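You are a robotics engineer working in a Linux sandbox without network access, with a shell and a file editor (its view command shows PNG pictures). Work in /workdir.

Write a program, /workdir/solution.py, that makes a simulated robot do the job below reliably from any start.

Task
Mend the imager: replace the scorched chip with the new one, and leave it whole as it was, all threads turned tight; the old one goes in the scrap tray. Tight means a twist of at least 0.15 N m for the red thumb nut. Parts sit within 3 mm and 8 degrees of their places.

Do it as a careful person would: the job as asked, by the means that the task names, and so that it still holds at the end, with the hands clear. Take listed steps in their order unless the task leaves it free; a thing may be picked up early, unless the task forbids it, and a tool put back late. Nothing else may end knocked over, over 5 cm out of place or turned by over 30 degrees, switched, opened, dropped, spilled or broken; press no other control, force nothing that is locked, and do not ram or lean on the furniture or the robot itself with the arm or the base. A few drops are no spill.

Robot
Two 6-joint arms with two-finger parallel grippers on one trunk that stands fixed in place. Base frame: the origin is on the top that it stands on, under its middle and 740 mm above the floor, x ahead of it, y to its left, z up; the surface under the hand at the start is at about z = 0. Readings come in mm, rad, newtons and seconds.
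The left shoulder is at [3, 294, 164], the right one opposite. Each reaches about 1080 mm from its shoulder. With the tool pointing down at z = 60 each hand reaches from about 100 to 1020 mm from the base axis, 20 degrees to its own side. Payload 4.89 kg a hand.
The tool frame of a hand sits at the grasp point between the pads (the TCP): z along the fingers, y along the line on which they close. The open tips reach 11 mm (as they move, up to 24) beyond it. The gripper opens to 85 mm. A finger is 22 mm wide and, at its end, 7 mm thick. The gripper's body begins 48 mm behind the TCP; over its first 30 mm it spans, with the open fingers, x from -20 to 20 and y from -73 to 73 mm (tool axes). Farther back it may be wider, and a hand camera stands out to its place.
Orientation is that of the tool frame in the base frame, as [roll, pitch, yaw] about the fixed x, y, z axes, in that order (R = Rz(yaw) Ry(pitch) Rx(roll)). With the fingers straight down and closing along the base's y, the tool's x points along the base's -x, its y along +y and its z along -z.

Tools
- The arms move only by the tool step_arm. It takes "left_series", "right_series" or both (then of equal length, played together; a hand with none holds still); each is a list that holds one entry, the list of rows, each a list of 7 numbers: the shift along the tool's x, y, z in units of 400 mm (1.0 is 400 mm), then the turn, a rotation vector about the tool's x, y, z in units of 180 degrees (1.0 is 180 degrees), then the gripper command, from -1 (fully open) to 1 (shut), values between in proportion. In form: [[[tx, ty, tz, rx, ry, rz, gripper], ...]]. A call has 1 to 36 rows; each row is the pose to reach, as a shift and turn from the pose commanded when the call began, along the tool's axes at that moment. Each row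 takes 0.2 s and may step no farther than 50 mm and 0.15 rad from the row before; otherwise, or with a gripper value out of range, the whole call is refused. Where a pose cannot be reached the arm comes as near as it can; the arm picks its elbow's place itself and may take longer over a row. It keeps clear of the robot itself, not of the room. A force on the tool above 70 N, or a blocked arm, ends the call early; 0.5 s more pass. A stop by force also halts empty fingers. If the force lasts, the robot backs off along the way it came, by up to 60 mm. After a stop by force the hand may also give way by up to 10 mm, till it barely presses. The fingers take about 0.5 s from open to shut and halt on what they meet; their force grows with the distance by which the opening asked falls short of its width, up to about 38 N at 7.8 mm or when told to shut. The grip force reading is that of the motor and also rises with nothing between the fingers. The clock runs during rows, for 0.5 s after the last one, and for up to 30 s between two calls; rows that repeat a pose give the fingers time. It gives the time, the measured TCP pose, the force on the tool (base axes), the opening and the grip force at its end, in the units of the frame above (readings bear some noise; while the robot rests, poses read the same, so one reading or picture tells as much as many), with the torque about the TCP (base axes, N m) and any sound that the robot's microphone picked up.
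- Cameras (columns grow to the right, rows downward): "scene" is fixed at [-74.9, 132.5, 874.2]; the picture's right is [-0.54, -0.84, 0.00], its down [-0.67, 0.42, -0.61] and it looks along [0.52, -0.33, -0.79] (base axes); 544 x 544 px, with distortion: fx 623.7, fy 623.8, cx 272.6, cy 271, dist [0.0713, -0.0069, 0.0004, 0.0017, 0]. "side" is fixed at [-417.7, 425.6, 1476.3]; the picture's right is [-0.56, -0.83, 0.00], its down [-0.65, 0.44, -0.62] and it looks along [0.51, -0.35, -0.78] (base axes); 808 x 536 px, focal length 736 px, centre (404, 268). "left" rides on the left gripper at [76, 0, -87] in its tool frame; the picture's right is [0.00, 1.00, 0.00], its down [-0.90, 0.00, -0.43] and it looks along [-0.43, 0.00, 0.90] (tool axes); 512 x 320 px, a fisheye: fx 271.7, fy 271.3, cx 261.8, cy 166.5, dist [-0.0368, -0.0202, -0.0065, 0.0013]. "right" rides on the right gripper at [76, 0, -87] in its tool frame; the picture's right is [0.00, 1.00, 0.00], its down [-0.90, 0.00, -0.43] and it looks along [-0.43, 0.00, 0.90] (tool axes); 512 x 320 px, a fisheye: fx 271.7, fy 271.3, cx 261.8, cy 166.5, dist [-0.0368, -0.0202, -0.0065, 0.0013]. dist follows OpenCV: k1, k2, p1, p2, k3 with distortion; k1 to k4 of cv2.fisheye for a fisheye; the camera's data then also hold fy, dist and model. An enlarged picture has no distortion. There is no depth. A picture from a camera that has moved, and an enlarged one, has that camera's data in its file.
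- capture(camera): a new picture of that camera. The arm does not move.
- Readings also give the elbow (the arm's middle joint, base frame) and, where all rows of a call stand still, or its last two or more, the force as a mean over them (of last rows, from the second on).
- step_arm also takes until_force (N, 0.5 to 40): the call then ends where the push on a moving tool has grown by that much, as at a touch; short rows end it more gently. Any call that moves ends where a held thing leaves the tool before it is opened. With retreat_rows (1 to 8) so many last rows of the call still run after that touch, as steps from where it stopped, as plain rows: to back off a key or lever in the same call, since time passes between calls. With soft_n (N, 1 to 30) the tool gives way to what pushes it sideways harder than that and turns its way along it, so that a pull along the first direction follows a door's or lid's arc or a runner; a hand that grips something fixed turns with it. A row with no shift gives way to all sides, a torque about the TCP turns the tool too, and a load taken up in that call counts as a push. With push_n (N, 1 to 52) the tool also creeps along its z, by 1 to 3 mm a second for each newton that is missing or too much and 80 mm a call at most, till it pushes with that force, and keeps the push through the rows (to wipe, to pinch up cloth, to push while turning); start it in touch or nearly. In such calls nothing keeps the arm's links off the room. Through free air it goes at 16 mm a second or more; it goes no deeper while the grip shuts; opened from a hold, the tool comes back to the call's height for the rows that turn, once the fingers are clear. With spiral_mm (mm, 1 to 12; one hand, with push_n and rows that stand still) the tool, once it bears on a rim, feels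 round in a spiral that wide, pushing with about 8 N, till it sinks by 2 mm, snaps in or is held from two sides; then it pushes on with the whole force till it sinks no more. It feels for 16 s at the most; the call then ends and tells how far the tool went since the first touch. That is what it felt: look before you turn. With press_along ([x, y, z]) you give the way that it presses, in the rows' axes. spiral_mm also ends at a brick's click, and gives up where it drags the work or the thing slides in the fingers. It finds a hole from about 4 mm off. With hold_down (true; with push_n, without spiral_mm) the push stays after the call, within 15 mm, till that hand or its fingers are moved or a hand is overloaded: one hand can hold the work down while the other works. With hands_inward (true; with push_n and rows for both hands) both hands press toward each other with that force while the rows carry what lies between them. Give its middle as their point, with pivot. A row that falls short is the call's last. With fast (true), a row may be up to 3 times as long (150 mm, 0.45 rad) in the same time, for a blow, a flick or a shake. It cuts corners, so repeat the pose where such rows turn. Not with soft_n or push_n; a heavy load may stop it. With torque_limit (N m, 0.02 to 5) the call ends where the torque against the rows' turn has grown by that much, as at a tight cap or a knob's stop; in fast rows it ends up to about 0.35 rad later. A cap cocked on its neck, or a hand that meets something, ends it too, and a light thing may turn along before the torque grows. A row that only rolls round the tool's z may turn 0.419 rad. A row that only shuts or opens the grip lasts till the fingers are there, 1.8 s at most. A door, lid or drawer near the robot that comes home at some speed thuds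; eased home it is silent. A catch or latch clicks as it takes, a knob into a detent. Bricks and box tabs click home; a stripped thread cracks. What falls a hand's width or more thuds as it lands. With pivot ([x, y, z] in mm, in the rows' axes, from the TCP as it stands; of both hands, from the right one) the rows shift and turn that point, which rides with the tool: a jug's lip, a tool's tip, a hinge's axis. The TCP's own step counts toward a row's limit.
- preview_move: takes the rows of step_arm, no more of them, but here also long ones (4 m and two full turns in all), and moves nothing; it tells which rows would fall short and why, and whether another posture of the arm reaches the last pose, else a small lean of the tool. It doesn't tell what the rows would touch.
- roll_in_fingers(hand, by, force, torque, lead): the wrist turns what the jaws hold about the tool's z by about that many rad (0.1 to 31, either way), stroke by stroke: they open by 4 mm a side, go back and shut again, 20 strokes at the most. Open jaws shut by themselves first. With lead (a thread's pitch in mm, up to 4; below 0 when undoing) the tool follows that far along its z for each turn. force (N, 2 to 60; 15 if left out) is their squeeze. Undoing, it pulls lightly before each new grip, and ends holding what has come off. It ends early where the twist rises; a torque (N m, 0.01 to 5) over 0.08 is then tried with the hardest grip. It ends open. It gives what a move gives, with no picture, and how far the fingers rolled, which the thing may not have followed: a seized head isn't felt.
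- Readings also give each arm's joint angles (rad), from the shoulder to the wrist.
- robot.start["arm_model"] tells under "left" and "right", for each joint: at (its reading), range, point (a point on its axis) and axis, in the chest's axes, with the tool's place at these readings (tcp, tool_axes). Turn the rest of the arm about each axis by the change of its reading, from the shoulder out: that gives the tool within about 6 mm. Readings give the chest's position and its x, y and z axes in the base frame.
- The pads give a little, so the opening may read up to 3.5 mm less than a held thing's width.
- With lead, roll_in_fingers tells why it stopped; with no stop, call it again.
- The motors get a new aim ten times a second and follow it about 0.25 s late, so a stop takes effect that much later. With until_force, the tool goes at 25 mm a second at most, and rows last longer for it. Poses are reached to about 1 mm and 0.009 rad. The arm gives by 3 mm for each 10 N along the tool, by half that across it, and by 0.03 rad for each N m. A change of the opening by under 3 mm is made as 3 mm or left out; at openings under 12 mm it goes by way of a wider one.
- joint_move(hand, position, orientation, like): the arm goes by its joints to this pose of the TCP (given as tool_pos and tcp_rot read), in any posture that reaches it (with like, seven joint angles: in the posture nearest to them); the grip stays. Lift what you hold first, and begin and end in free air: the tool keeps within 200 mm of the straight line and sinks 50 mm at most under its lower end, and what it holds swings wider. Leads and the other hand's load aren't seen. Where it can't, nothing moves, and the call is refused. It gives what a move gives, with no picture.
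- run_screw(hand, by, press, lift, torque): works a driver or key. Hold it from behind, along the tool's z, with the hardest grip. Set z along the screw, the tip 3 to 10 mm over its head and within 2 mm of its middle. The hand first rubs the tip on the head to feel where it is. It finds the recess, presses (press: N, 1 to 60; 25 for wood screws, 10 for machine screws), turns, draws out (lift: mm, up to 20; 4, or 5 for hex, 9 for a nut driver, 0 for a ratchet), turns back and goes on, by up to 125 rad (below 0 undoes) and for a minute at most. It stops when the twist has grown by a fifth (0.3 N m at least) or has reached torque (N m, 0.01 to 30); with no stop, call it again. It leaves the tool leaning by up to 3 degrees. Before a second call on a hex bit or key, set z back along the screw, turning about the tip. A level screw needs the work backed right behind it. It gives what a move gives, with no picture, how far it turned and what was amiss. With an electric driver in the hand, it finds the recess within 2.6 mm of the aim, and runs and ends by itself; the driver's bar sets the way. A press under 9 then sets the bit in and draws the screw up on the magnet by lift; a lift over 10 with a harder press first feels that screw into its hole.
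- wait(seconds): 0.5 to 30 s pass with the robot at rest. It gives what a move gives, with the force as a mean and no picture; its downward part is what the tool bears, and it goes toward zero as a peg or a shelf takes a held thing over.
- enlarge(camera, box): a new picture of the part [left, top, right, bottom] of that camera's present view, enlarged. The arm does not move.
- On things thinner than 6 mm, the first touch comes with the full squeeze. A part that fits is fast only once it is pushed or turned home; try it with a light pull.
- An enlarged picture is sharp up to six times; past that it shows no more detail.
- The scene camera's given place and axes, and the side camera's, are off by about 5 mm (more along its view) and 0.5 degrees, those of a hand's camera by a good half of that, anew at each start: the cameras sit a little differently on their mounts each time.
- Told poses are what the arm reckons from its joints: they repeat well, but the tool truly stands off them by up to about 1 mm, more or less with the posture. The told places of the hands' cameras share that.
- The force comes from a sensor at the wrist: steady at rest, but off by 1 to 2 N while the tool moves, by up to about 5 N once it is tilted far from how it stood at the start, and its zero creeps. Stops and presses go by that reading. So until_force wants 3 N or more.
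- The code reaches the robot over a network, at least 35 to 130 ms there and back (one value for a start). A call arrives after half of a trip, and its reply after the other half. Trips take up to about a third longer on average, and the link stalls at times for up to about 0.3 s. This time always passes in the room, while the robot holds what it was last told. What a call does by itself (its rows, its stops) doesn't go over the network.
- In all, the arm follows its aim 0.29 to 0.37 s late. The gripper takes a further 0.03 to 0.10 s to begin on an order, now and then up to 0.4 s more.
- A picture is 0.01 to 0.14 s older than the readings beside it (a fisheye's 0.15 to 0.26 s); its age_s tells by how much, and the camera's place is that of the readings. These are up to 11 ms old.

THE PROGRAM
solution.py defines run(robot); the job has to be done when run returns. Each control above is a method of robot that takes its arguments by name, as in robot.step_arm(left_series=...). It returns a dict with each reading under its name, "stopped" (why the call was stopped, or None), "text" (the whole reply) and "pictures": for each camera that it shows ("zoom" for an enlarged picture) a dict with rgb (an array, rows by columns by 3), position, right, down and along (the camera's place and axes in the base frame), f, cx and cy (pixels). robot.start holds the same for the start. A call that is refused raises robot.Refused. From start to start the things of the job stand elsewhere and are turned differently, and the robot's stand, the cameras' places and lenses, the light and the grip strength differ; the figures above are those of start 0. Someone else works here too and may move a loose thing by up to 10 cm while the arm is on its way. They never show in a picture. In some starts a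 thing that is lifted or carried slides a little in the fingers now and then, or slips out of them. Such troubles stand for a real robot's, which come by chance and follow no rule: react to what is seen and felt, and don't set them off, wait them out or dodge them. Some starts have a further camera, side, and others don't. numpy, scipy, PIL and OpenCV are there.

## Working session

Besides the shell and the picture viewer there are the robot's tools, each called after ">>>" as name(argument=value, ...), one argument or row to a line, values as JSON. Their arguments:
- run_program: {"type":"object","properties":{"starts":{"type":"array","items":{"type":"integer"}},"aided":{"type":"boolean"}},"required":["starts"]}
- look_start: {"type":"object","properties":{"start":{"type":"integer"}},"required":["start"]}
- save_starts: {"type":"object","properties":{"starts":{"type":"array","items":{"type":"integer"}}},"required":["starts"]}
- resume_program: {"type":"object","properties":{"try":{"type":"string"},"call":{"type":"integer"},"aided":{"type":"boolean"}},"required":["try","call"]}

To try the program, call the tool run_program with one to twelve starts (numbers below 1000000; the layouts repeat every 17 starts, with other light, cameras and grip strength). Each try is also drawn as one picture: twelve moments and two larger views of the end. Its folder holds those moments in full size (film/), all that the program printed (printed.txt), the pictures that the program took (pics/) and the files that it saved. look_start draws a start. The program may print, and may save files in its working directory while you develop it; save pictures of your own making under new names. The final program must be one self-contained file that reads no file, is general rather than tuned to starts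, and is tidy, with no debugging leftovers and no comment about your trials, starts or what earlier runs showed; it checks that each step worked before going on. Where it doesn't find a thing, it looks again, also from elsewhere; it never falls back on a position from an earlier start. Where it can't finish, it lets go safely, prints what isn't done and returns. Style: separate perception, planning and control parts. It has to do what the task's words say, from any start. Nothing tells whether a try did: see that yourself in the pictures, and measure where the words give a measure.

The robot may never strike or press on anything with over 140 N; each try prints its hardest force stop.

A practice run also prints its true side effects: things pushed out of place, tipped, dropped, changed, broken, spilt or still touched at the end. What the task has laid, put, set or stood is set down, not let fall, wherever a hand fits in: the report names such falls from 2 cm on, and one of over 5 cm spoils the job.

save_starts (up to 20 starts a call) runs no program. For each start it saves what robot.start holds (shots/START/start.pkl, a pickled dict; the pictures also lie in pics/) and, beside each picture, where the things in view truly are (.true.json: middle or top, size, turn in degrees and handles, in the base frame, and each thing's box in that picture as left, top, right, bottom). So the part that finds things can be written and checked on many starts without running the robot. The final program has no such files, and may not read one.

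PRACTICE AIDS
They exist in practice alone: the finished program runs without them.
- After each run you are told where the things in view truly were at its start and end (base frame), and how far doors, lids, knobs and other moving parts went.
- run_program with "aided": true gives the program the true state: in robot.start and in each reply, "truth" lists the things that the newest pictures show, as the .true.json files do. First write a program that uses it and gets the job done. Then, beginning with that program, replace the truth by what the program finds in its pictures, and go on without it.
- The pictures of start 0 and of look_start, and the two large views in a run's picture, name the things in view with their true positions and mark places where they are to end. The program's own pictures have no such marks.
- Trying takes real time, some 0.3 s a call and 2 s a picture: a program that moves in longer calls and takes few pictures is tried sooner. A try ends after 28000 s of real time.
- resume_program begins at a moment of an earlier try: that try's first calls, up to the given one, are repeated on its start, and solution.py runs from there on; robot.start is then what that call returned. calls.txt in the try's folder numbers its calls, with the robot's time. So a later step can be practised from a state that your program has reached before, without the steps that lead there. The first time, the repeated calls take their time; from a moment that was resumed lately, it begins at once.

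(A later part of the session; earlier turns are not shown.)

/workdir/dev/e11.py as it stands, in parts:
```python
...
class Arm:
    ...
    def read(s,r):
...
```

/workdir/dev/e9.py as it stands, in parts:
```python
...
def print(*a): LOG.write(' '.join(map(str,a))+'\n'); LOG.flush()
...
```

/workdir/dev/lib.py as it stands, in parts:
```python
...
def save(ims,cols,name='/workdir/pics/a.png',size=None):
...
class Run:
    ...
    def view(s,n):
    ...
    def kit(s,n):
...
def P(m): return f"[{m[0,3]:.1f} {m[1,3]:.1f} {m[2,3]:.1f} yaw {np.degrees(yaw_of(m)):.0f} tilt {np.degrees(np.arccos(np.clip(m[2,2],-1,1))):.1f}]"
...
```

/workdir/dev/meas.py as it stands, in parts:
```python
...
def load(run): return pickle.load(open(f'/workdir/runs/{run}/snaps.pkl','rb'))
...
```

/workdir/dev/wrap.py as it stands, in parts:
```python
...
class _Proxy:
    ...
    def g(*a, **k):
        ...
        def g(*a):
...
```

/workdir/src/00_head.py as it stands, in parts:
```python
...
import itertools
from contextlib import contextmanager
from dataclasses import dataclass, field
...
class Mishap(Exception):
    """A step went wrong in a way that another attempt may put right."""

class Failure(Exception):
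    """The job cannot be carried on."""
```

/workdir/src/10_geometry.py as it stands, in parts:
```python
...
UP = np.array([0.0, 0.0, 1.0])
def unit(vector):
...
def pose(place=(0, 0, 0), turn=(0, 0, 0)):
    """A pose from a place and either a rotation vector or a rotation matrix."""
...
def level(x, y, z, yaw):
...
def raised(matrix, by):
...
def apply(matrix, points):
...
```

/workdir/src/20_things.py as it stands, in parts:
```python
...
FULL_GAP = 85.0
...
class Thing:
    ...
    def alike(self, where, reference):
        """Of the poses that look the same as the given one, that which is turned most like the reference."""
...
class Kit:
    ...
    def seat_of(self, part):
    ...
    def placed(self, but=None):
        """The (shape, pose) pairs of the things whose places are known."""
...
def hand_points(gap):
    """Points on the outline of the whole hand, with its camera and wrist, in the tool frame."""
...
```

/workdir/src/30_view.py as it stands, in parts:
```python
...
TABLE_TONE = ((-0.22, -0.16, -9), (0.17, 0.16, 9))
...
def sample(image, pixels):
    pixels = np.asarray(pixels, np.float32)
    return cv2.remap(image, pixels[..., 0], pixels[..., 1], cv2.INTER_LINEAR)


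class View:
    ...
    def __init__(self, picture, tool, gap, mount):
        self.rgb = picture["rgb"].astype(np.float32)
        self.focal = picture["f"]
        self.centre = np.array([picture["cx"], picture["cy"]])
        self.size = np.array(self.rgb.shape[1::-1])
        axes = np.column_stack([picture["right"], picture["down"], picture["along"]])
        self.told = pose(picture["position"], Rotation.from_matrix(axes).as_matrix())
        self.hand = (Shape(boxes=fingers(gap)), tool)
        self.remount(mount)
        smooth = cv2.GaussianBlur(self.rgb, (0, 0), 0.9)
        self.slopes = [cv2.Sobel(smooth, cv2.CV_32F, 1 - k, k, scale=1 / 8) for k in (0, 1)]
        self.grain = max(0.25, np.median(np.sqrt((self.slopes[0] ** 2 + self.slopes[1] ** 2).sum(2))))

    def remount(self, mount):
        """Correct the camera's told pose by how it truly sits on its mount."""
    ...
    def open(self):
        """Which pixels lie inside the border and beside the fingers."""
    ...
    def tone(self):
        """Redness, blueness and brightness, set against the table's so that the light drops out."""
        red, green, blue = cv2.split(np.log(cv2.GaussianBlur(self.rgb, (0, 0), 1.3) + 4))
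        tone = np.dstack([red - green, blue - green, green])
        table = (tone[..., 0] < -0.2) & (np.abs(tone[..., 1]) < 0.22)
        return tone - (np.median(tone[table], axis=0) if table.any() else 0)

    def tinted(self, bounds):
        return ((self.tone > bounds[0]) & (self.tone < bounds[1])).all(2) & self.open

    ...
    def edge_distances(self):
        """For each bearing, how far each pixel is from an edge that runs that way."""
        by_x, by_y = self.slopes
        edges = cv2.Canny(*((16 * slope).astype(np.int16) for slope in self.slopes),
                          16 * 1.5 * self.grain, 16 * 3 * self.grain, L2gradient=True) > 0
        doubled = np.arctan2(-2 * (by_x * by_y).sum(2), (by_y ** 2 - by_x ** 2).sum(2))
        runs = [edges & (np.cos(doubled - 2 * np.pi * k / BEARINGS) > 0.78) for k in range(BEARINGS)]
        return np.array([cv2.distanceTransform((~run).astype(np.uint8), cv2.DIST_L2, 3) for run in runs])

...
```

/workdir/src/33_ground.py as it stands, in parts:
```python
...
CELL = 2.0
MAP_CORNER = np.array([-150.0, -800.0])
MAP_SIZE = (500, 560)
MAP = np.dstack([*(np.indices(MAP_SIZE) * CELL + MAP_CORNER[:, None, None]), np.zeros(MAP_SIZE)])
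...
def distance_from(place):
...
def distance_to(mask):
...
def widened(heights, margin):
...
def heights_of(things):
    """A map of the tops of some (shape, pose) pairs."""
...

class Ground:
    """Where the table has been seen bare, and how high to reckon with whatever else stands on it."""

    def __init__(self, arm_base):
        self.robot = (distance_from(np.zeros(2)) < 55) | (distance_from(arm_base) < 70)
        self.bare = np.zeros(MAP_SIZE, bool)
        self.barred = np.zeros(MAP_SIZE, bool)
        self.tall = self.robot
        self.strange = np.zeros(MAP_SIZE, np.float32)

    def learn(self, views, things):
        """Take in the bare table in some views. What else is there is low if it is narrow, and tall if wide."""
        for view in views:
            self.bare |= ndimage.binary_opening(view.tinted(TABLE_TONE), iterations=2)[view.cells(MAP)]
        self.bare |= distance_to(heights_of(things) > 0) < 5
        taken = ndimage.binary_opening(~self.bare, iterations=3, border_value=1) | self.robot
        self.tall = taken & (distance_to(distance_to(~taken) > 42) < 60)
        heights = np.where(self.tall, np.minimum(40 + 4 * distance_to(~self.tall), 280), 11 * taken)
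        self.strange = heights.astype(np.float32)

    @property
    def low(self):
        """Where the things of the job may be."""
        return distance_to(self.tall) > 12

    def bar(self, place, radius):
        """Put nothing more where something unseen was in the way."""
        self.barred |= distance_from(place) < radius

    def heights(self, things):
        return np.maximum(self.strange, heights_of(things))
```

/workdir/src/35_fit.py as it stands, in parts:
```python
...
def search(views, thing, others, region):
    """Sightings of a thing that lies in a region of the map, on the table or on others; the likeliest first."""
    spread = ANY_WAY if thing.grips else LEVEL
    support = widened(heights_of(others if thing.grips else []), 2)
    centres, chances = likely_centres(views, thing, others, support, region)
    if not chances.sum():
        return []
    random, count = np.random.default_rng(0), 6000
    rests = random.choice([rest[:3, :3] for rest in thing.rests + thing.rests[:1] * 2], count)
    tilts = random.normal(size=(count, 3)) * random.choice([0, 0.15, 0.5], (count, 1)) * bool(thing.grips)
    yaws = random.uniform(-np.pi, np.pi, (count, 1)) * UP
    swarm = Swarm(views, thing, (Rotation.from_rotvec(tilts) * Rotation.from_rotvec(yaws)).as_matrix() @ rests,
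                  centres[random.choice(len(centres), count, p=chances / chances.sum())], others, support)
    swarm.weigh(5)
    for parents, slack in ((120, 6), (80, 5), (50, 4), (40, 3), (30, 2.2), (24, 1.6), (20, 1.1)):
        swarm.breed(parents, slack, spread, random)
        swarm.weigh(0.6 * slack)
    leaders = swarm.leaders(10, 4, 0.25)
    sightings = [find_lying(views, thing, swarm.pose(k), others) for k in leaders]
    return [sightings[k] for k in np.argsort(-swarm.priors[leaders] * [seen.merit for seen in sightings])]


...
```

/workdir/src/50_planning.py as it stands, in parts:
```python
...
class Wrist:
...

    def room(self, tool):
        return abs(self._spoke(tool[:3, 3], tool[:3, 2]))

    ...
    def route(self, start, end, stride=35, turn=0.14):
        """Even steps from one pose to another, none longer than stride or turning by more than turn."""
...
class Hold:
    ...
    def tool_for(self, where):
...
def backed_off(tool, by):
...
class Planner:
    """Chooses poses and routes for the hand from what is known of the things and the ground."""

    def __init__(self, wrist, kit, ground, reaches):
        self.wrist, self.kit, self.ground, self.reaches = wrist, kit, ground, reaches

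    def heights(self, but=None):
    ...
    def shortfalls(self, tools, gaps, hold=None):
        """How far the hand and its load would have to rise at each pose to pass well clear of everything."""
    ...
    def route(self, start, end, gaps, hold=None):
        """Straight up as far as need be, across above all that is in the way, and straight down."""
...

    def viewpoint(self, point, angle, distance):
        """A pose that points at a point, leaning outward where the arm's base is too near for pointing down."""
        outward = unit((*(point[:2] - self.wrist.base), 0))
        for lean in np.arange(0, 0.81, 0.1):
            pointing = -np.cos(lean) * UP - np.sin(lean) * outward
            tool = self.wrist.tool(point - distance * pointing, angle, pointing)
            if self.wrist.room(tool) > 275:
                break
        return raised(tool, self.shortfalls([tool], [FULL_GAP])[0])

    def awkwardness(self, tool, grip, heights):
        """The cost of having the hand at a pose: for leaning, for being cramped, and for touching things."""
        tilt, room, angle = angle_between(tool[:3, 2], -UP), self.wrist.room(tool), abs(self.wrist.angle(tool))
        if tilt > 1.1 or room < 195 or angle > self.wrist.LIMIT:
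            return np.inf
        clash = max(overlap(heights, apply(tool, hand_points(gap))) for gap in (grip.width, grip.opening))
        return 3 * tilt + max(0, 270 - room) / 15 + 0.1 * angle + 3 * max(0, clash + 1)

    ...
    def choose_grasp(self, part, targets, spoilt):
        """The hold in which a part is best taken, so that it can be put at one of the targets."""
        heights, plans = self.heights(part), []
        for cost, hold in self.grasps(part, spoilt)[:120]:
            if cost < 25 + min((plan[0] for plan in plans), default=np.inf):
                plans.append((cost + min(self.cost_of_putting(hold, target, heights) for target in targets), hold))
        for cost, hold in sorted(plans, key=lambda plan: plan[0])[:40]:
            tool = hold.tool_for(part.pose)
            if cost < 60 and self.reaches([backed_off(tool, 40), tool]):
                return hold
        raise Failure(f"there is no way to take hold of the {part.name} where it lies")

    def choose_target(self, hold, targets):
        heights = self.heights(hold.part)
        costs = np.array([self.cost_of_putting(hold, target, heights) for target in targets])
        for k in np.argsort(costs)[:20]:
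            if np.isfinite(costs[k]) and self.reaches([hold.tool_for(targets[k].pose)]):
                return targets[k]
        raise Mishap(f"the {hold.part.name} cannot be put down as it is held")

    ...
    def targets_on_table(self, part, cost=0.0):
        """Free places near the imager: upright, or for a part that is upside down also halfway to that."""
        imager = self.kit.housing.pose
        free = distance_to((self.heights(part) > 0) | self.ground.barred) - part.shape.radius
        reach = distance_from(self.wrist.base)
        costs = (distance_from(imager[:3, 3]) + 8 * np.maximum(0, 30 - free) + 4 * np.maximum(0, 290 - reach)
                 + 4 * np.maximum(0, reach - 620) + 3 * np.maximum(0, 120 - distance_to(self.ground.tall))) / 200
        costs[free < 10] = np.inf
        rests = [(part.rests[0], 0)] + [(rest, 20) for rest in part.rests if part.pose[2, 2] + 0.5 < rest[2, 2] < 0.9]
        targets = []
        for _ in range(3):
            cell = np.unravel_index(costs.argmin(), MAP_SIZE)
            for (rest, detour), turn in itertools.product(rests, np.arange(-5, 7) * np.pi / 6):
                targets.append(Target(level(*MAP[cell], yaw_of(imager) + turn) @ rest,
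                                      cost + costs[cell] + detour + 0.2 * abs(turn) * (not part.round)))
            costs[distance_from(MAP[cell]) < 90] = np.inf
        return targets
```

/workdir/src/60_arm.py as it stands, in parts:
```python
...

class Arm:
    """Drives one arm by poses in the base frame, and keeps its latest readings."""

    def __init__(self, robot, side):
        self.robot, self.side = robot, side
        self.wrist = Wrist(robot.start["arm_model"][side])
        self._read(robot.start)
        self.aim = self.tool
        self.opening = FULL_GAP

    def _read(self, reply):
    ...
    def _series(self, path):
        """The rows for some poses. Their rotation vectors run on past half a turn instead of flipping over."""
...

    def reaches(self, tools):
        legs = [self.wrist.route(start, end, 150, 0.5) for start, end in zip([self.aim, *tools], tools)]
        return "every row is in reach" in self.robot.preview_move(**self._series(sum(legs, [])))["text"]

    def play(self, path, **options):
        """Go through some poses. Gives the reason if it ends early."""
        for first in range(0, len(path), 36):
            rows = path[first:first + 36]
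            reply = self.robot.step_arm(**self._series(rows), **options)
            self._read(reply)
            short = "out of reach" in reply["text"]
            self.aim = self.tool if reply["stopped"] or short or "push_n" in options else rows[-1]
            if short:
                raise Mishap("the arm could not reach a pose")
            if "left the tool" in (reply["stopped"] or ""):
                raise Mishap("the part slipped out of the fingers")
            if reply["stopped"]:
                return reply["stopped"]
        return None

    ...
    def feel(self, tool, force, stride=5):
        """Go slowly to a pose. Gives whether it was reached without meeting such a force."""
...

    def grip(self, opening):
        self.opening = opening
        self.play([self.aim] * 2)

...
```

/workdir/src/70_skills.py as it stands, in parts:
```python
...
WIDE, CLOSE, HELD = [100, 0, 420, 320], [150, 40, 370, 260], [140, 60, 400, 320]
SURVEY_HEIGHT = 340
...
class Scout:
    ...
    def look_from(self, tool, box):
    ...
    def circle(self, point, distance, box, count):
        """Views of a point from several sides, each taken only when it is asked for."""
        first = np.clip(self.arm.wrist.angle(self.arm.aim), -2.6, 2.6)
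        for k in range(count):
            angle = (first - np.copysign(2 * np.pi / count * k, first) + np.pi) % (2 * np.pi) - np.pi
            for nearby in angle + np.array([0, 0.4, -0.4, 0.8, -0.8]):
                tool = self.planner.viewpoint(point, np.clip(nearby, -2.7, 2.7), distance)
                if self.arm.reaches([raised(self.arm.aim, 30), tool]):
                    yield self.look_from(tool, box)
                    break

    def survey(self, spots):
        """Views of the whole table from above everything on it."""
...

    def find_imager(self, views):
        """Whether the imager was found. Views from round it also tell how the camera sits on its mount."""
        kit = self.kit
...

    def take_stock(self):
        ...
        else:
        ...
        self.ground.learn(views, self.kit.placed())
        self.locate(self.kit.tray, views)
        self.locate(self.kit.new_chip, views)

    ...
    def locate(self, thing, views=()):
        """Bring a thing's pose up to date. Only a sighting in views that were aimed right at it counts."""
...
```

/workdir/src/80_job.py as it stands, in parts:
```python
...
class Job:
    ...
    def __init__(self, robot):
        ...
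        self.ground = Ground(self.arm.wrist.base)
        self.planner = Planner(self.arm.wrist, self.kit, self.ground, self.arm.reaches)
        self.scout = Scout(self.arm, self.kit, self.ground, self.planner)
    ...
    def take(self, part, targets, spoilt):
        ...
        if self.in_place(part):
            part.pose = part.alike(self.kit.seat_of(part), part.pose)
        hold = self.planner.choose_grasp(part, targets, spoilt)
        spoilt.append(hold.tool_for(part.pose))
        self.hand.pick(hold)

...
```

View /workdir/runs/021_start16/film.png

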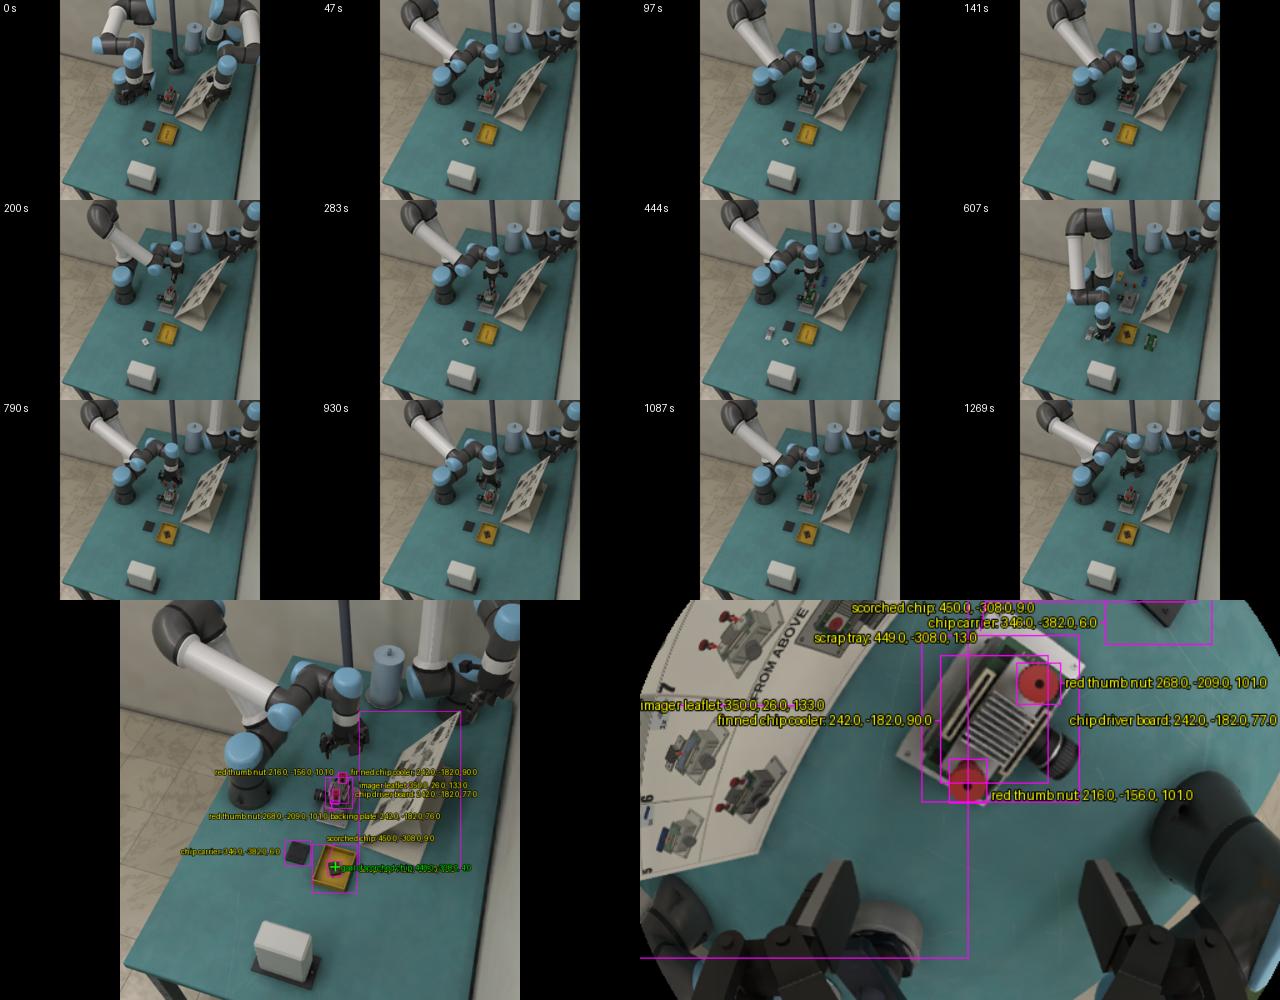

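```bash
cd /workdir; grep -n -E "w2[89] |w3[01] |w5[789] |w60 |choose_t" runs/021_start16/log.txt | cut -c1-170 | head -24; cat > dev/t1.py <<'E'
exec(open('/workdir/dev/lib.py').read())
R=Run('021_start16')
for n in (28,29,30,31,57,58,59): print(n,P(R.V[n]['tool']),R.V[n]['tool'][:3,0].round(2), R.V[n]['tool'][:3,2].round(2))
d=pickle.load(open(R.dir+'/state04.pkl','rb')); g=d['ground']
H=g['strange']; im=np.dstack([np.clip(H,0,255),g['bare']*90,(H>5)*120]).astype('u1')
k=R.kit(31)
im[heights_of(k.placed())>0]=(255,255,0)
t=[t for t in R.V[0]['truth'] if 'leaflet' in t['name']][0]
c=apply(level(*t['centre'],np.radians(t['yaw'])),[(210,96,0),(-210,96,0),(-210,-96,0),(210,-96,0)])
cv2.polylines(im,[((c[:,1::-1]-MAP_CORNER[::-1])/CELL).astype(np.int32)],True,(255,255,255))
for n in (29,30):
    for p in apply(R.V[n]['tool'],hand_points(85.)): 
        i=((p[:2]-MAP_CORNER)/CELL).astype(int); im[i[0],i[1]]=(0,255,255) if n==30 else (0,255,0)
cv2.imwrite('/workdir/pics/a.png',np.hstack([cv2.resize(im[::-1,::-1],(672,600)),cv2.resize(R.view(30).rgb.astype('u1'),(600,600))])[...,::-1])
E
python3 dev/t1.py
```

```text
15: 194.7 choose_target -> [144.0 -90.0 0.0 yaw -135 tilt 0.0] False tool [144.0 -90.0 45.6 yaw -135 tilt 0.0v] 
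23: 329.4 choose_target -> [102.0 -134.0 0.0 yaw -135 tilt 0.0] False tool [102.0 -134.0 45.6 yaw -135 tilt 0.0v] 
30: 370.6 choose_target -> [338.0 -504.0 0.0 yaw -45 tilt 0.0] False tool [338.8 -504.6 29.5 yaw 135 tilt 0.3v] 
37: 415.0 choose_target -> [132.0 -2.0 0.0 yaw -45 tilt 0.0] False tool [163.6 -33.2 27.8 yaw 135 tilt 0.5v] 
41: 443.6 examine -> driver board w28 [242.0 -182.5 69.8 yaw -45 tilt 0.1] m 0.94 err [ 0.1 -0.6 -0.7] T yaw -45.0 tilt 0 
43: 454.3  find_in_hand -> w29 m 0.89 d [ 0.  -0.2 -0.1] [ 0.003 -0.004  0.   ] err [-0.2 -0.8  0. ] T yaw -45.0 tilt 0 
44: 458.1 choose_target -> [556.0 -208.0 0.0 yaw -45 tilt 0.0] False tool [556.1 -208.0 22.4 yaw 135 tilt 0.3v] 
45: 465.1  find_in_hand -> w30 m 0.90 d [ 0.  -0.1  0.4] [-0.001  0.019 -0.003] err [-0.1 -0.1 -0.9] T yaw -45.0 tilt 1 
46: 476.9 examine -> driver board w31 [556.1 -207.9 0.0 yaw -45 tilt 0.0] m 0.89 err [ 0.1  0.1 -0.5] T yaw -45.0 tilt 0 
51: 502.6 choose_target -> [12.0 -134.0 0.0 yaw -45 tilt 0.0] False tool [12.3 -134.3 26.0 yaw -45 tilt 0.4v] 
59: 562.7 choose_target -> [448.6 -307.8 4.0 yaw -15 tilt 0.0] False tool [448.2 -308.1 30.5 yaw 165 tilt 1.7v] 
67: 607.4 choose_target -> [241.8 -182.7 52.0 yaw -45 tilt 0.0] True tool [241.9 -182.7 79.5 yaw 135 tilt 1.3v] 
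75: 653.8 choose_target -> [241.8 -182.7 62.0 yaw -45 tilt 0.0] True tool [242.0 -183.0 87.2 yaw -45 tilt 0.1v] 
78: 674.8 examine -> contact frame w58 [242.2 -182.9 61.3 yaw -45 tilt 0.5] m 0.93 err [ 0.2  0.1 -0.7] T yaw -45.0 tilt 0 
80: 681.4 examine -> driver board w59 [556.2 -208.2 0.0 yaw -45 tilt 0.0] m 0.93 err [ 0.2 -0.2 -0.5] T yaw -45.0 tilt 0 
82: 689.5  find_in_hand -> w60 m 0.88 d [0.2 0.1 0. ] [ 0.001 -0.001 -0.001] err [-0.6  0.2 -0.4] T yaw -45.0 tilt 0 
83: 693.5 choose_target -> [241.8 -182.7 70.0 yaw -45 tilt 0.0] True tool [241.9 -182.9 92.5 yaw 135 tilt 0.1v] 
91: 736.9 choose_target -> [241.8 -182.7 72.0 yaw -45 tilt 0.0] True tool [241.9 -182.9 99.3 yaw 135 tilt 0.3v] 
99: 774.8 choose_target -> [241.8 -182.7 80.0 yaw -45 tilt 0.0] True tool [241.9 -182.7 109.3 yaw 135 tilt 0.1v] 
107: 806.6 choose_target -> [268.0 -208.8 90.0 yaw -165 tilt 0.0] True tool [267.8 -208.8 135.9 yaw -165 tilt 0.2v] 
118: 949.5 choose_target -> [215.7 -156.6 90.0 yaw -135 tilt 0.0] True tool [215.1 -157.0 136.0 yaw -135 tilt 0.4v] 
28 [241.6 -182.3 176.7 yaw -135 tilt 179.8] [-0.7  -0.71 -0.  ] [ 0.  0. -1.]
29 [242.0 -182.7 92.9 yaw 135 tilt 179.9] [-0.71  0.71  0.  ] [-0.  0. -1.]
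30 [556.1 -208.0 66.4 yaw 135 tilt 180.0] [-0.71  0.7  -0.  ] [ 0.  0. -1.]
31 [555.9 -208.6 106.3 yaw 134 tilt 179.9] [-0.7   0.71  0.  ] [ 0.  0. -1.]
57 [241.9 -182.9 165.8 yaw -45 tilt 179.9] [ 0.71 -0.71 -0.  ] [ 0.  0. -1.]
58 [242.0 -182.4 166.2 yaw -165 tilt 179.9] [-0.97 -0.25  0.  ] [-0.  0. -1.]
59 [555.8 -207.8 105.8 yaw 178 tilt 179.7] [-1.    0.04  0.  ] [-0.01 -0.   -1.  ]
```

View /workdir/pics/a.png

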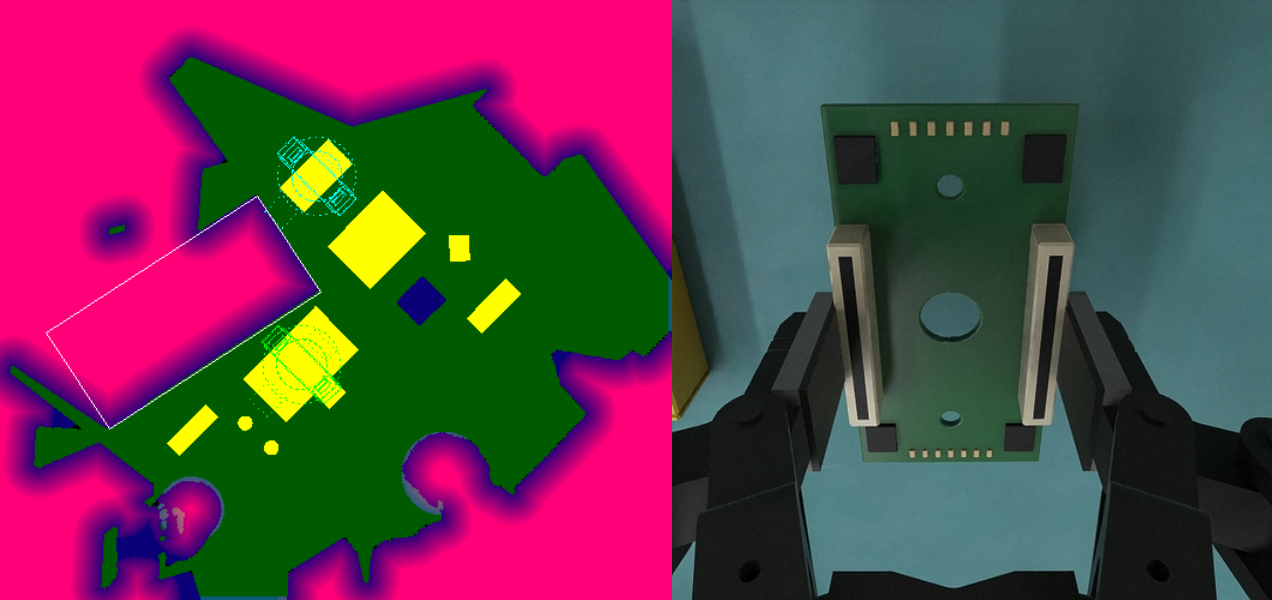

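```bash
cd /workdir; python3 - <<'E'
s=open('src/33_ground.py').read()
old=s[s.index("class Ground:"):s.index("    @property\n    def low")]
new='''class Ground:
    """Where the table has been seen bare, and how high to reckon with whatever else stands on it."""

    TALLEST = 280

    def __init__(self, arm_base):
        own = distance_from(arm_base) < 70
        self.robot = own | (distance_from(np.zeros(2)) < 55)
        self.ceiling = np.where(own, 90, self.TALLEST).astype(np.float32)
        self.barred = np.zeros(MAP_SIZE, bool)
        self.tall = self.robot
        self.strange = np.zeros(MAP_SIZE, np.float32)

    def carve(self, view):
        """Nothing reaches up into a line of sight that ends on the bare table."""
        table = ndimage.binary_opening(view.tinted(TABLE_TONE), iterations=2)
        near = distance_from(view.eye) < 1.5 * view.eye[2]
        for height in range(0, self.TALLEST, 12):
            cells = near & (self.ceiling > height)
            self.ceiling[cells] = np.where(table[view.cells(MAP[cells] + height * UP)], height, self.ceiling[cells])

    def learn(self, views, things):
        """Take in some views. What is neither table nor a known thing is low if it is narrow, and tall if wide."""
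        for view in views:
            self.carve(view)
        self.ceiling[distance_to(heights_of(things) > 0) < 5] = 0
        taken = ndimage.binary_opening(self.ceiling > 0, iterations=3, border_value=1) | self.robot
        self.tall = taken & (distance_to(distance_to(~taken) > 42) < 60)
        self.strange = np.where(self.tall, self.ceiling, np.float32(11) * taken)

'''
s=s.replace(old,new)
open('src/33_ground.py','w').write(s)
E
cat > dev/t_carve.py <<'E'
exec(open('/workdir/dev/lib.py').read())
ims=[]
for name in sys.argv[1:]:
    R=Run(name); g=Ground(np.array([60.,-420])); k=R.kit(10)
    n=[i for i,v in enumerate(R.V) if v['poses'][1] is not None][0]
    views=[R.view(i) for i in range(n)]
    for v in views: v.remount(R.V[10]['mount'])
    t0=time.time(); g.learn(views,k.placed()); dt=time.time()-t0
    t=[t for v in R.V for t in v['truth'] if 'leaflet' in t['name']][0]
    T=level(*t['centre'][:2],0,np.radians(t['yaw'])); loc=apply(inv(T),MAP)
    true=np.where(np.abs(loc[...,0])<210,np.maximum(0,265*(1-np.abs(loc[...,1])/96.5)),0)
    H=g.strange; near=(distance_from(k.housing.pose[:3,3])<165)
    print(name,t['size'],n,f'{dt:.1f}s under',(true-widened(H,6)).max().round(),'nearest',distance_from(k.housing.pose[:3,3])[true>0].min().round(),'max H near',H[near].max(),'true',true[near].max().round())
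    im=np.dstack([np.clip(H*.9,0,255),(g.ceiling==0)*90,(H>5)*120]).astype('u1')
    im[heights_of(k.placed())>0]=(255,255,0)
    c=apply(T,[(210,96,0),(-210,96,0),(-210,-96,0),(210,-96,0)])
    cv2.polylines(im,[((c[:,1::-1]-MAP_CORNER[::-1])/CELL).astype(np.int32)],True,(255,255,255))
    for v in views:
        i=((v.eye[:2]-MAP_CORNER)/CELL).astype(int); cv2.circle(im,(int(i[1]),int(i[0])),3,(0,255,255),-1)
    ims.append(im[::-1,::-1].copy())
save(ims,3,size=440)
E
python3 dev/t_carve.py 021_start16 021_start11 021_start13 021_start17 021_start8 021_start6 021_start3 017_start10 017_start14
```

```text
021_start16 [420.0, 193.0, 265.0] 8 1.2s under 47.0 nearest 84.0 max H near 280.0 true 223.0
021_start11 [420.0, 193.0, 265.0] 8 1.2s under 63.0 nearest 96.0 max H near 280.0 true 191.0
021_start13 [420.0, 193.0, 265.0] 8 1.2s under 29.0 nearest 151.0 max H near 280.0 true 39.0
021_start17 [420.0, 193.0, 265.0] 8 1.1s under 0.0 nearest 208.0 max H near 11.0 true 0.0
021_start8 [420.0, 193.0, 265.0] 8 1.2s under 0.0 nearest 189.0 max H near 11.0 true 0.0
021_start6 [420.0, 193.0, 265.0] 8 1.1s under 2.0 nearest 204.0 max H near 0.0 true 0.0
021_start3 [420.0, 193.0, 265.0] 8 1.1s under 8.0 nearest 197.0 max H near 0.0 true 0.0
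017_start10 [420.0, 193.0, 265.0] 7 1.1s under 11.0 nearest 158.0 max H near 280.0 true 18.0
017_start14 [420.0, 193.0, 265.0] 7 1.1s under 19.0 nearest 169.0 max H near 280.0 true 0.0
```

View /workdir/pics/a.png

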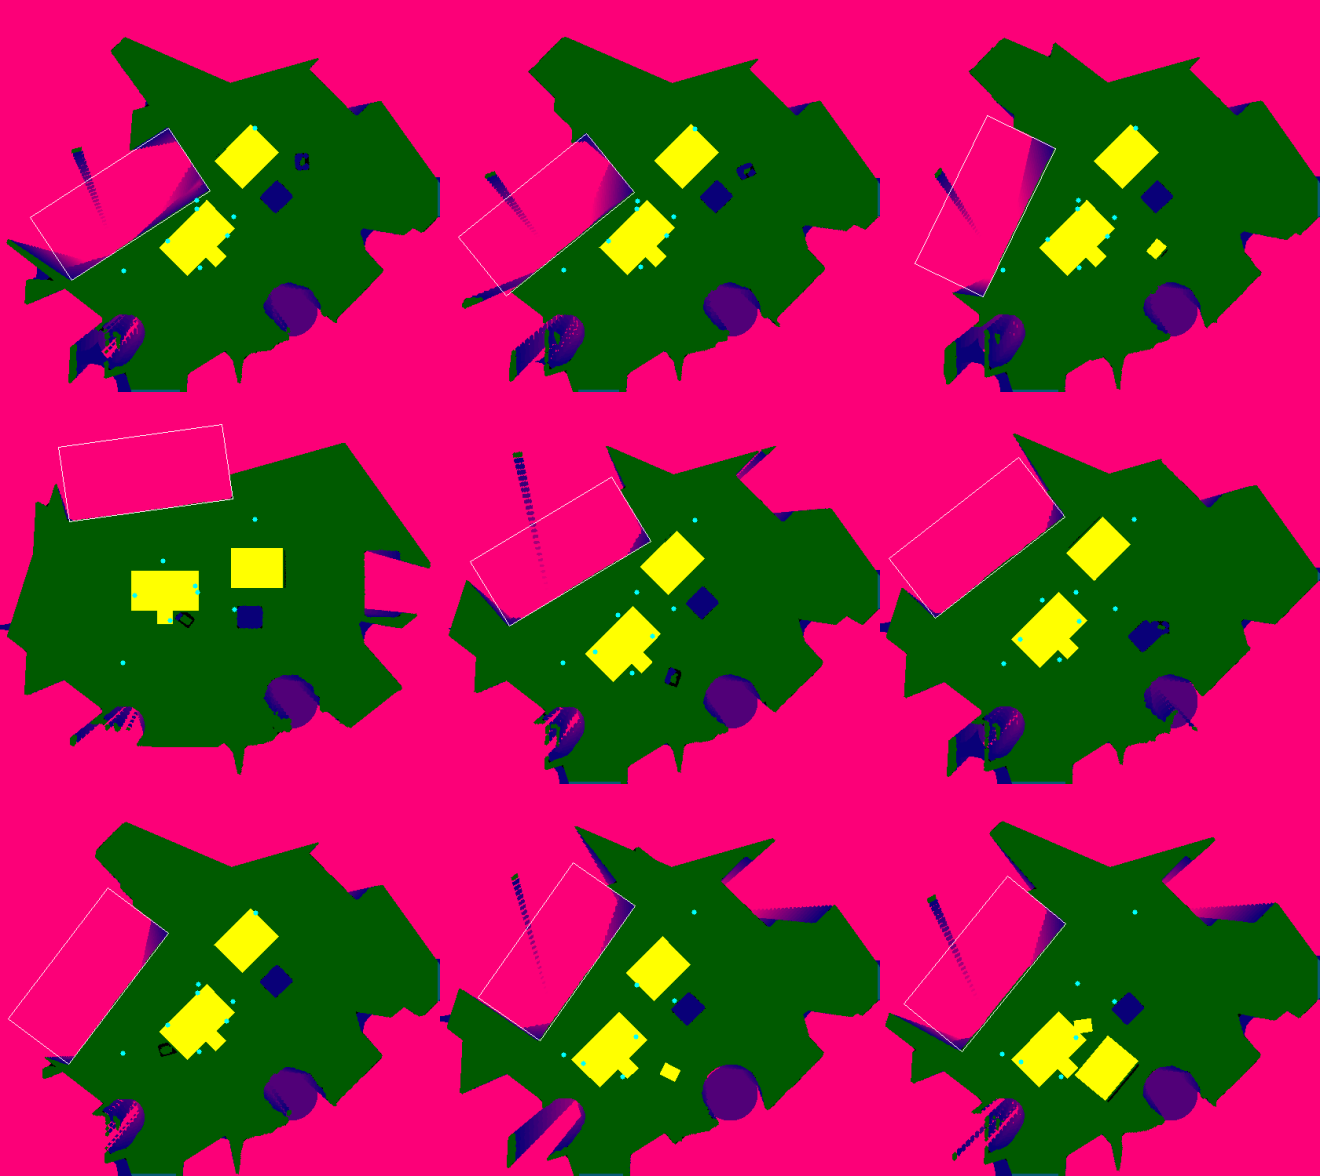

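```bash
cd /workdir; python3 - <<'E'
import re
def sub(f, old, new):
    s=open(f).read(); assert s.count(old)==1,(f,old,s.count(old)); open(f,'w').write(s.replace(old,new))
def between(f,a,b,new):
    s=open(f).read(); i=s.index(a); j=s.index(b,i) if b else len(s); open(f,'w').write(s[:i]+new+s[j:])
G='src/33_ground.py'
between(G,'    def __init__(self, arm_base):','    def carve','''    def __init__(self, arm_base):
        self.trunk, self.shoulder = distance_from(np.zeros(2)) < 45, distance_from(arm_base) < 70
        self.ceiling = np.where(self.shoulder, 90, self.TALLEST).astype(np.float32)
        self.barred = np.zeros(MAP_SIZE, bool)
        self.tall = self.trunk | self.shoulder
        self.strange = np.zeros(MAP_SIZE, np.float32)

''')
sub(G,'''        taken = ndimage.binary_opening(self.ceiling > 0, iterations=3, border_value=1) | self.robot
''','''        self.ceiling[self.trunk] = self.TALLEST
        taken = ndimage.binary_opening(self.ceiling > 0, iterations=3, border_value=1) | self.shoulder
''')
sub(G,'''        self.tall = taken & (distance_to(distance_to(~taken) > 42) < 60)
''','''        self.tall = taken & (distance_to(distance_to(~taken) > 42) < 60) | self.trunk
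''')
sub(G,'''    def bar(self''','''    def nearest_wall(self, place):
        """The nearest spot that no look has yet shown to be anything but a wall."""
        away = np.where((self.strange == self.TALLEST) & ~self.trunk, distance_from(place), np.inf)
        return MAP[np.unravel_index(away.argmin(), MAP_SIZE)]

    def bar(self''')

P='src/50_planning.py'
sub(P,'''    def __init__(self, wrist, kit, ground, reaches):
        self.wrist, self.kit, self.ground, self.reaches = wrist, kit, ground, reaches
''','''    def __init__(self, arm, kit, ground):
        self.arm, self.wrist, self.kit, self.ground = arm, arm.wrist, kit, ground
''')
between(P,'    def viewpoint(self','    def awkwardness','''    def can_visit(self, tools, gaps, hold=None):
        """Whether the arm can get from where it is to the first of some poses, and straight on through the rest."""
        legs = [self.wrist.route(start, end, stride=15) for start, end in zip(tools, tools[1:])]
        return self.arm.reaches(sum(legs, self.route(self.arm.aim, tools[0], gaps, hold)))

    def viewpoint(self, point, angle, distance):
        """A pose that points at a point, with the wrist at about an angle; None if there is none to be reached.

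        It leans where the arm's base is too near for pointing down, and is raised where things are in the way.
        """
        outward = unit((*(point[:2] - self.wrist.base), 0))
        for lean in np.arange(0, 0.81, 0.1):
            pointing = -np.cos(lean) * UP - np.sin(lean) * outward
            if self.wrist.room(self.wrist.tool(point - distance * pointing, 0, pointing)) > 275:
                break
        offsets = np.array([0, 0.4, -0.4, 0.8, -0.8])
        tools = [self.wrist.tool(point - distance * pointing, turn, pointing)
                 for turn in np.clip(angle + offsets, -2.7, 2.7)]
        rises = self.shortfalls(tools, [FULL_GAP])
        choices = (raised(tools[k], rises[k]) for k in np.argsort(rises + 60 * np.abs(offsets)))
        return next((tool for tool in choices if self.can_visit([tool], [FULL_GAP])), None)

''')
sub(P,'''            if cost < 60 and self.reaches([backed_off(tool, 40), tool]):
''','''            if np.isfinite(cost) and self.can_visit([backed_off(tool, 40), tool, raised(tool, 90)], [FULL_GAP]):
''')
sub(P,'''            if np.isfinite(costs[k]) and self.reaches([hold.tool_for(targets[k].pose)]):
''','''            tool = hold.tool_for(targets[k].pose)
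            if np.isfinite(costs[k]) and self.can_visit([tool, backed_off(tool, 40)], [hold.grip.width], hold):
''')
sub(P,'''3 * np.maximum(0, 120 - distance_to(self.ground.tall))''','''8 * np.maximum(0, 130 - distance_to(self.ground.tall))''')
sub(P,'''    def room(self, tool):''','''    def outward(self, place):
        return unit((*(place[:2] - self.base), 0))

    def room(self, tool):
        """How far the wrist is from the arm's base. With too little room the arm is in its own way."""''')
sub(P,'''        outward = unit((*(point[:2] - self.wrist.base), 0))
        for lean in np.arange(0, 0.81, 0.1):
            pointing = -np.cos(lean) * UP - np.sin(lean) * outward
''','''        for lean in np.arange(0, 0.81, 0.1):
            pointing = -np.cos(lean) * UP - np.sin(lean) * self.wrist.outward(point)
''')

A='src/60_arm.py'
between(A,'    def reaches(self','    def play','''    def reaches(self, path):
        rows = path[::-1][::1 + (len(path) - 1) // MOST_ROWS][::-1]
        return "every row is in reach" in self.robot.preview_move(**self._series(rows))["text"]

''')
sub(A,'''        for first in range(0, len(path), 36):
            rows = path[first:first + 36]
''','''        for first in range(0, len(path), MOST_ROWS):
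            rows = path[first:first + MOST_ROWS]
''')
sub(A,'''

class Arm:''','''
MOST_ROWS = 36


class Arm:''')
sub(A,'''                raise Mishap("the arm could not reach a pose")''','''                raise Cramped("the arm could not reach a pose")''')
sub('src/00_head.py','''class Failure(''','''class Cramped(Mishap):
    """The arm was in its own way."""


class Failure(''')
sub('src/00_head.py','from contextlib import contextmanager','from contextlib import contextmanager, suppress')
sub(A,'''    def grip(self, opening):''','''    def make_room(self):
        self.feel(pose(35 * self.wrist.outward(self.aim[:3, 3]) + 15 * UP) @ self.aim, 12)

    def grip(self, opening):''')

S='src/70_skills.py'
between(S,'            for nearby in angle','    def survey','''            tool = self.planner.viewpoint(point, angle, distance)
            if tool is not None:
                yield self.look_from(tool, box)

''')
sub(S,'''    def find_imager(self''','''    def look_past(self, place):
        """Look back from above a tall thing that stands near a place, to see how far it leans away from there."""
        toward = (self.ground.nearest_wall(place) - place) * (1, 1, 0)
        if 1 < norm(toward) < 150:
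            facing = level(*(place + toward + 45 * unit(toward))[:2], SURVEY_HEIGHT, np.arctan2(toward[1], toward[0]))
            angle = self.arm.wrist.angle(facing @ pose(turn=(np.pi, 0, 0)))
            tool = self.arm.wrist.tool(facing[:3, 3], np.clip(angle, -2.7, 2.7))
            if self.planner.can_visit([tool], [FULL_GAP]):
                self.ground.learn([self.look_from(tool, WIDE)], self.kit.placed())

    def find_imager(self''')
sub(S,'''        self.locate(self.kit.tray, views)
''','''        self.look_past(self.kit.housing.centre)
        self.locate(self.kit.tray, views)
''')
J='src/80_job.py'
sub(J,'Planner(self.arm.wrist, self.kit, self.ground, self.arm.reaches)','Planner(self.arm, self.kit, self.ground)')
sub(J,'''            part.pose = part.alike(self.kit.seat_of(part), part.pose)
        hold''','''            part.pose = part.alike(self.kit.seat_of(part), part.pose)
        else:
            self.scout.look_past(part.centre)
        hold''')
E
cat dev/t_survey.py | head -30; /usr/bin/time -v python3 -c "import numpy,cv2,scipy.ndimage,scipy.spatial.transform" 2>&1 | grep Maxim
```

```text
exec(open('/workdir/dev/lib.py').read())
ims=[]
for st in sys.argv[1:]:
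    S=pickle.load(open(f'/workdir/runs/012_start{st}/survey.pkl','rb'))['snaps']
    T={t['name']:t for s in S for t in s['truth'] if 'centre' in t}
    t0=time.time()
    V=[View(S[i]['pic'],S[i]['tool'],85,np.eye(4)) for i in (2,8,10,6)]
    kit=Kit(); g=Ground(np.array([60,-420]))
    r=search(V,kit.whole,[],~g.tall); I=lens_forward(V,r[0].pose); t1=time.time()
    tr=T['finned chip cooler']; err=lambda I,tr:((I[:2,3]-tr['centre'][:2]).round(1),round((np.degrees(yaw_of(I))-tr['yaw']+180)%360-180,1))
    print(st,*err(I,tr),I[2,3].round(1),round(r[0].merit,2),round(t1-t0,1),end=' | ')
    I[2,3]=0
    th=[(kit.housing.shape,np.eye(4))]+[(p.shape,p.seat) for p in (kit.board,*kit.nuts)]
    m,I=calibrate(V,th,I,np.eye(4),(6,4,3,2))
    C=[View(S[i]['pic'],S[i]['tool'],85,m) for i in (12,13,14,15)]
    m,I=calibrate(V+C,th,I,m,(12,9,6,4,3,2)); kit.assemble(I)
    print(*err(I,tr),end=' | ')
    for th,n in ((kit.tray,'scrap tray'),(kit.new_chip,'new chip')):
        t1=time.time(); r=search(V,th,kit.placed(),distance_to(g.tall)>15)
        print([(*(apply(x.pose,th.shape.centre)-T[n]['centre']).round().astype(int).tolist(),round((np.degrees(yaw_of(x.pose))-T[n]['yaw']+90)%180-90),round(np.degrees(np.arccos(min(1,x.pose[2,2])))),round(float(x.merit),2)) for x in r[:1]+[y for y in r if difference(y.pose,r[0].pose)[0]>20][:1]],round(time.time()-t1,1),end=' | ')
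        th.pose=r[0].pose; g.learn(V+C,kit.placed())
    print()
    H=g.heights(kit.placed()); ims.append(cv2.applyColorMap(np.clip(np.sqrt(H)*15,0,255).astype('u1'),cv2.COLORMAP_TURBO)[::-1,::-1,::-1])
save(ims,6,size=280)
```

```bash
cd /workdir; python3 - <<'E'
def sub(f, old, new):
    s=open(f).read(); assert s.count(old)==1,(f,old,s.count(old)); open(f,'w').write(s.replace(old,new))
V='src/30_view.py'
sub(V,'self.rgb = picture["rgb"].astype(np.float32)','self.rgb = picture["rgb"]')
sub(V,'''        smooth = cv2.GaussianBlur(self.rgb, (0, 0), 0.9)
        self.slopes = [cv2.Sobel(smooth, cv2.CV_32F, 1 - k, k, scale=1 / 8) for k in (0, 1)]
        self.grain = max(0.25, np.median(np.sqrt((self.slopes[0] ** 2 + self.slopes[1] ** 2).sum(2))))
''','''        smooth = self.blurred(0.9)
        self.slopes = [np.int16(cv2.Sobel(smooth, cv2.CV_32F, 1 - k, k, scale=8).round()) for k in (0, 1)]
        self.grain = max(16, np.median(norm(np.dstack(self.slopes).astype(np.float32), axis=2)))

    def blurred(self, by):
        return cv2.GaussianBlur(self.rgb.astype(np.float32), (0, 0), by)
''')
sub(V,'np.log(cv2.GaussianBlur(self.rgb, (0, 0), 1.3) + 4)','np.log(self.blurred(1.3) + 4)')
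sub(V,'''    return cv2.remap(image, pixels[..., 0], pixels[..., 1], cv2.INTER_LINEAR)''','''    return cv2.remap(image, pixels[..., 0], pixels[..., 1], cv2.INTER_LINEAR).astype(float)''')
sub(V,'''        by_x, by_y = self.slopes
        edges = cv2.Canny(*((16 * slope).astype(np.int16) for slope in self.slopes),
                          16 * 1.5 * self.grain, 16 * 3 * self.grain, L2gradient=True) > 0
''','''        edges = cv2.Canny(*self.slopes, 1.5 * self.grain, 3 * self.grain, L2gradient=True) > 0
        by_x, by_y = np.float32(self.slopes)
''')
sub(V,'''        return np.array([cv2.distanceTransform((~run).astype(np.uint8), cv2.DIST_L2, 3) for run in runs])''',
'''        return np.uint8([cv2.distanceTransform(np.uint8(~run), cv2.DIST_L2, 3).clip(0, 255).round() for run in runs])''')
sub(V,"        return tone - (np.median(tone[table], axis=0) if table.any() else 0)","        return np.float16(tone - (np.median(tone[table], axis=0) if table.any() else 0))")
sub(V,"        return ((self.tone > bounds[0]) & (self.tone < bounds[1])).all(2) & self.open","        return (cv2.inRange(np.float32(self.tone), *bounds) > 0) & self.open")
sub('src/35_fit.py','random, count = np.random.default_rng(0), 6000','random, count = np.random.default_rng(0), 6000')
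E
python3 dev/t_mem.py; grep -n "rgb" dev/lib.py dev/wrap.py | head
```

```text
start 90 90 0.5
views 143 131 0.7
kit 143 129 0.7
[241.9 -183.0 0.0 yaw -45 tilt 0.0] 0.8200739532220208
whole 276 239 4.0
[448.9 -308.0 -0.0 yaw 135 tilt 0.0] 0.6093006541019261
tray 315 291 8.7
learn 315 300 10.6
[436.2 -447.0 -0.4 yaw -176 tilt 2.5] 0.3868536065251701
chip 323 273 14.5
dev/lib.py:4:    im=cv2.resize(view.rgb.astype('u1'),None,fx=scale,fy=scale,interpolation=cv2.INTER_CUBIC)
dev/lib.py:17:        d=s.V[n]; v=View({**d['pic'],'rgb':cv2.imread(f'{s.dir}/w{n:03d}.png')[...,::-1]},d['tool'],d['gap'],d['mount']); v.n=n; v.truth={t['name']:t for t in d['truth'] if 'centre' in t}; return v
dev/lib.py:26:    im=np.pad(v.rgb.astype('u1'),((r,r),(r,r),(0,0)))[u[1]:u[1]+2*r,u[0]:u[0]+2*r]
dev/wrap.py:43:    _V.append(dict(pic={k: x for k, x in pic.items() if k != 'rgb'}, tool=s.arm.tool, gap=s.arm.gap, mount=s.mount, truth=_S['truth'], call=_S['calls'], poses=[t.pose for t in s.kit.all]))
dev/wrap.py:44:    cv2.imwrite(f'w{v.n:03d}.png', pic['rgb'][..., ::-1]); _pk.dump(_V, open('views.pkl', 'wb'))
```

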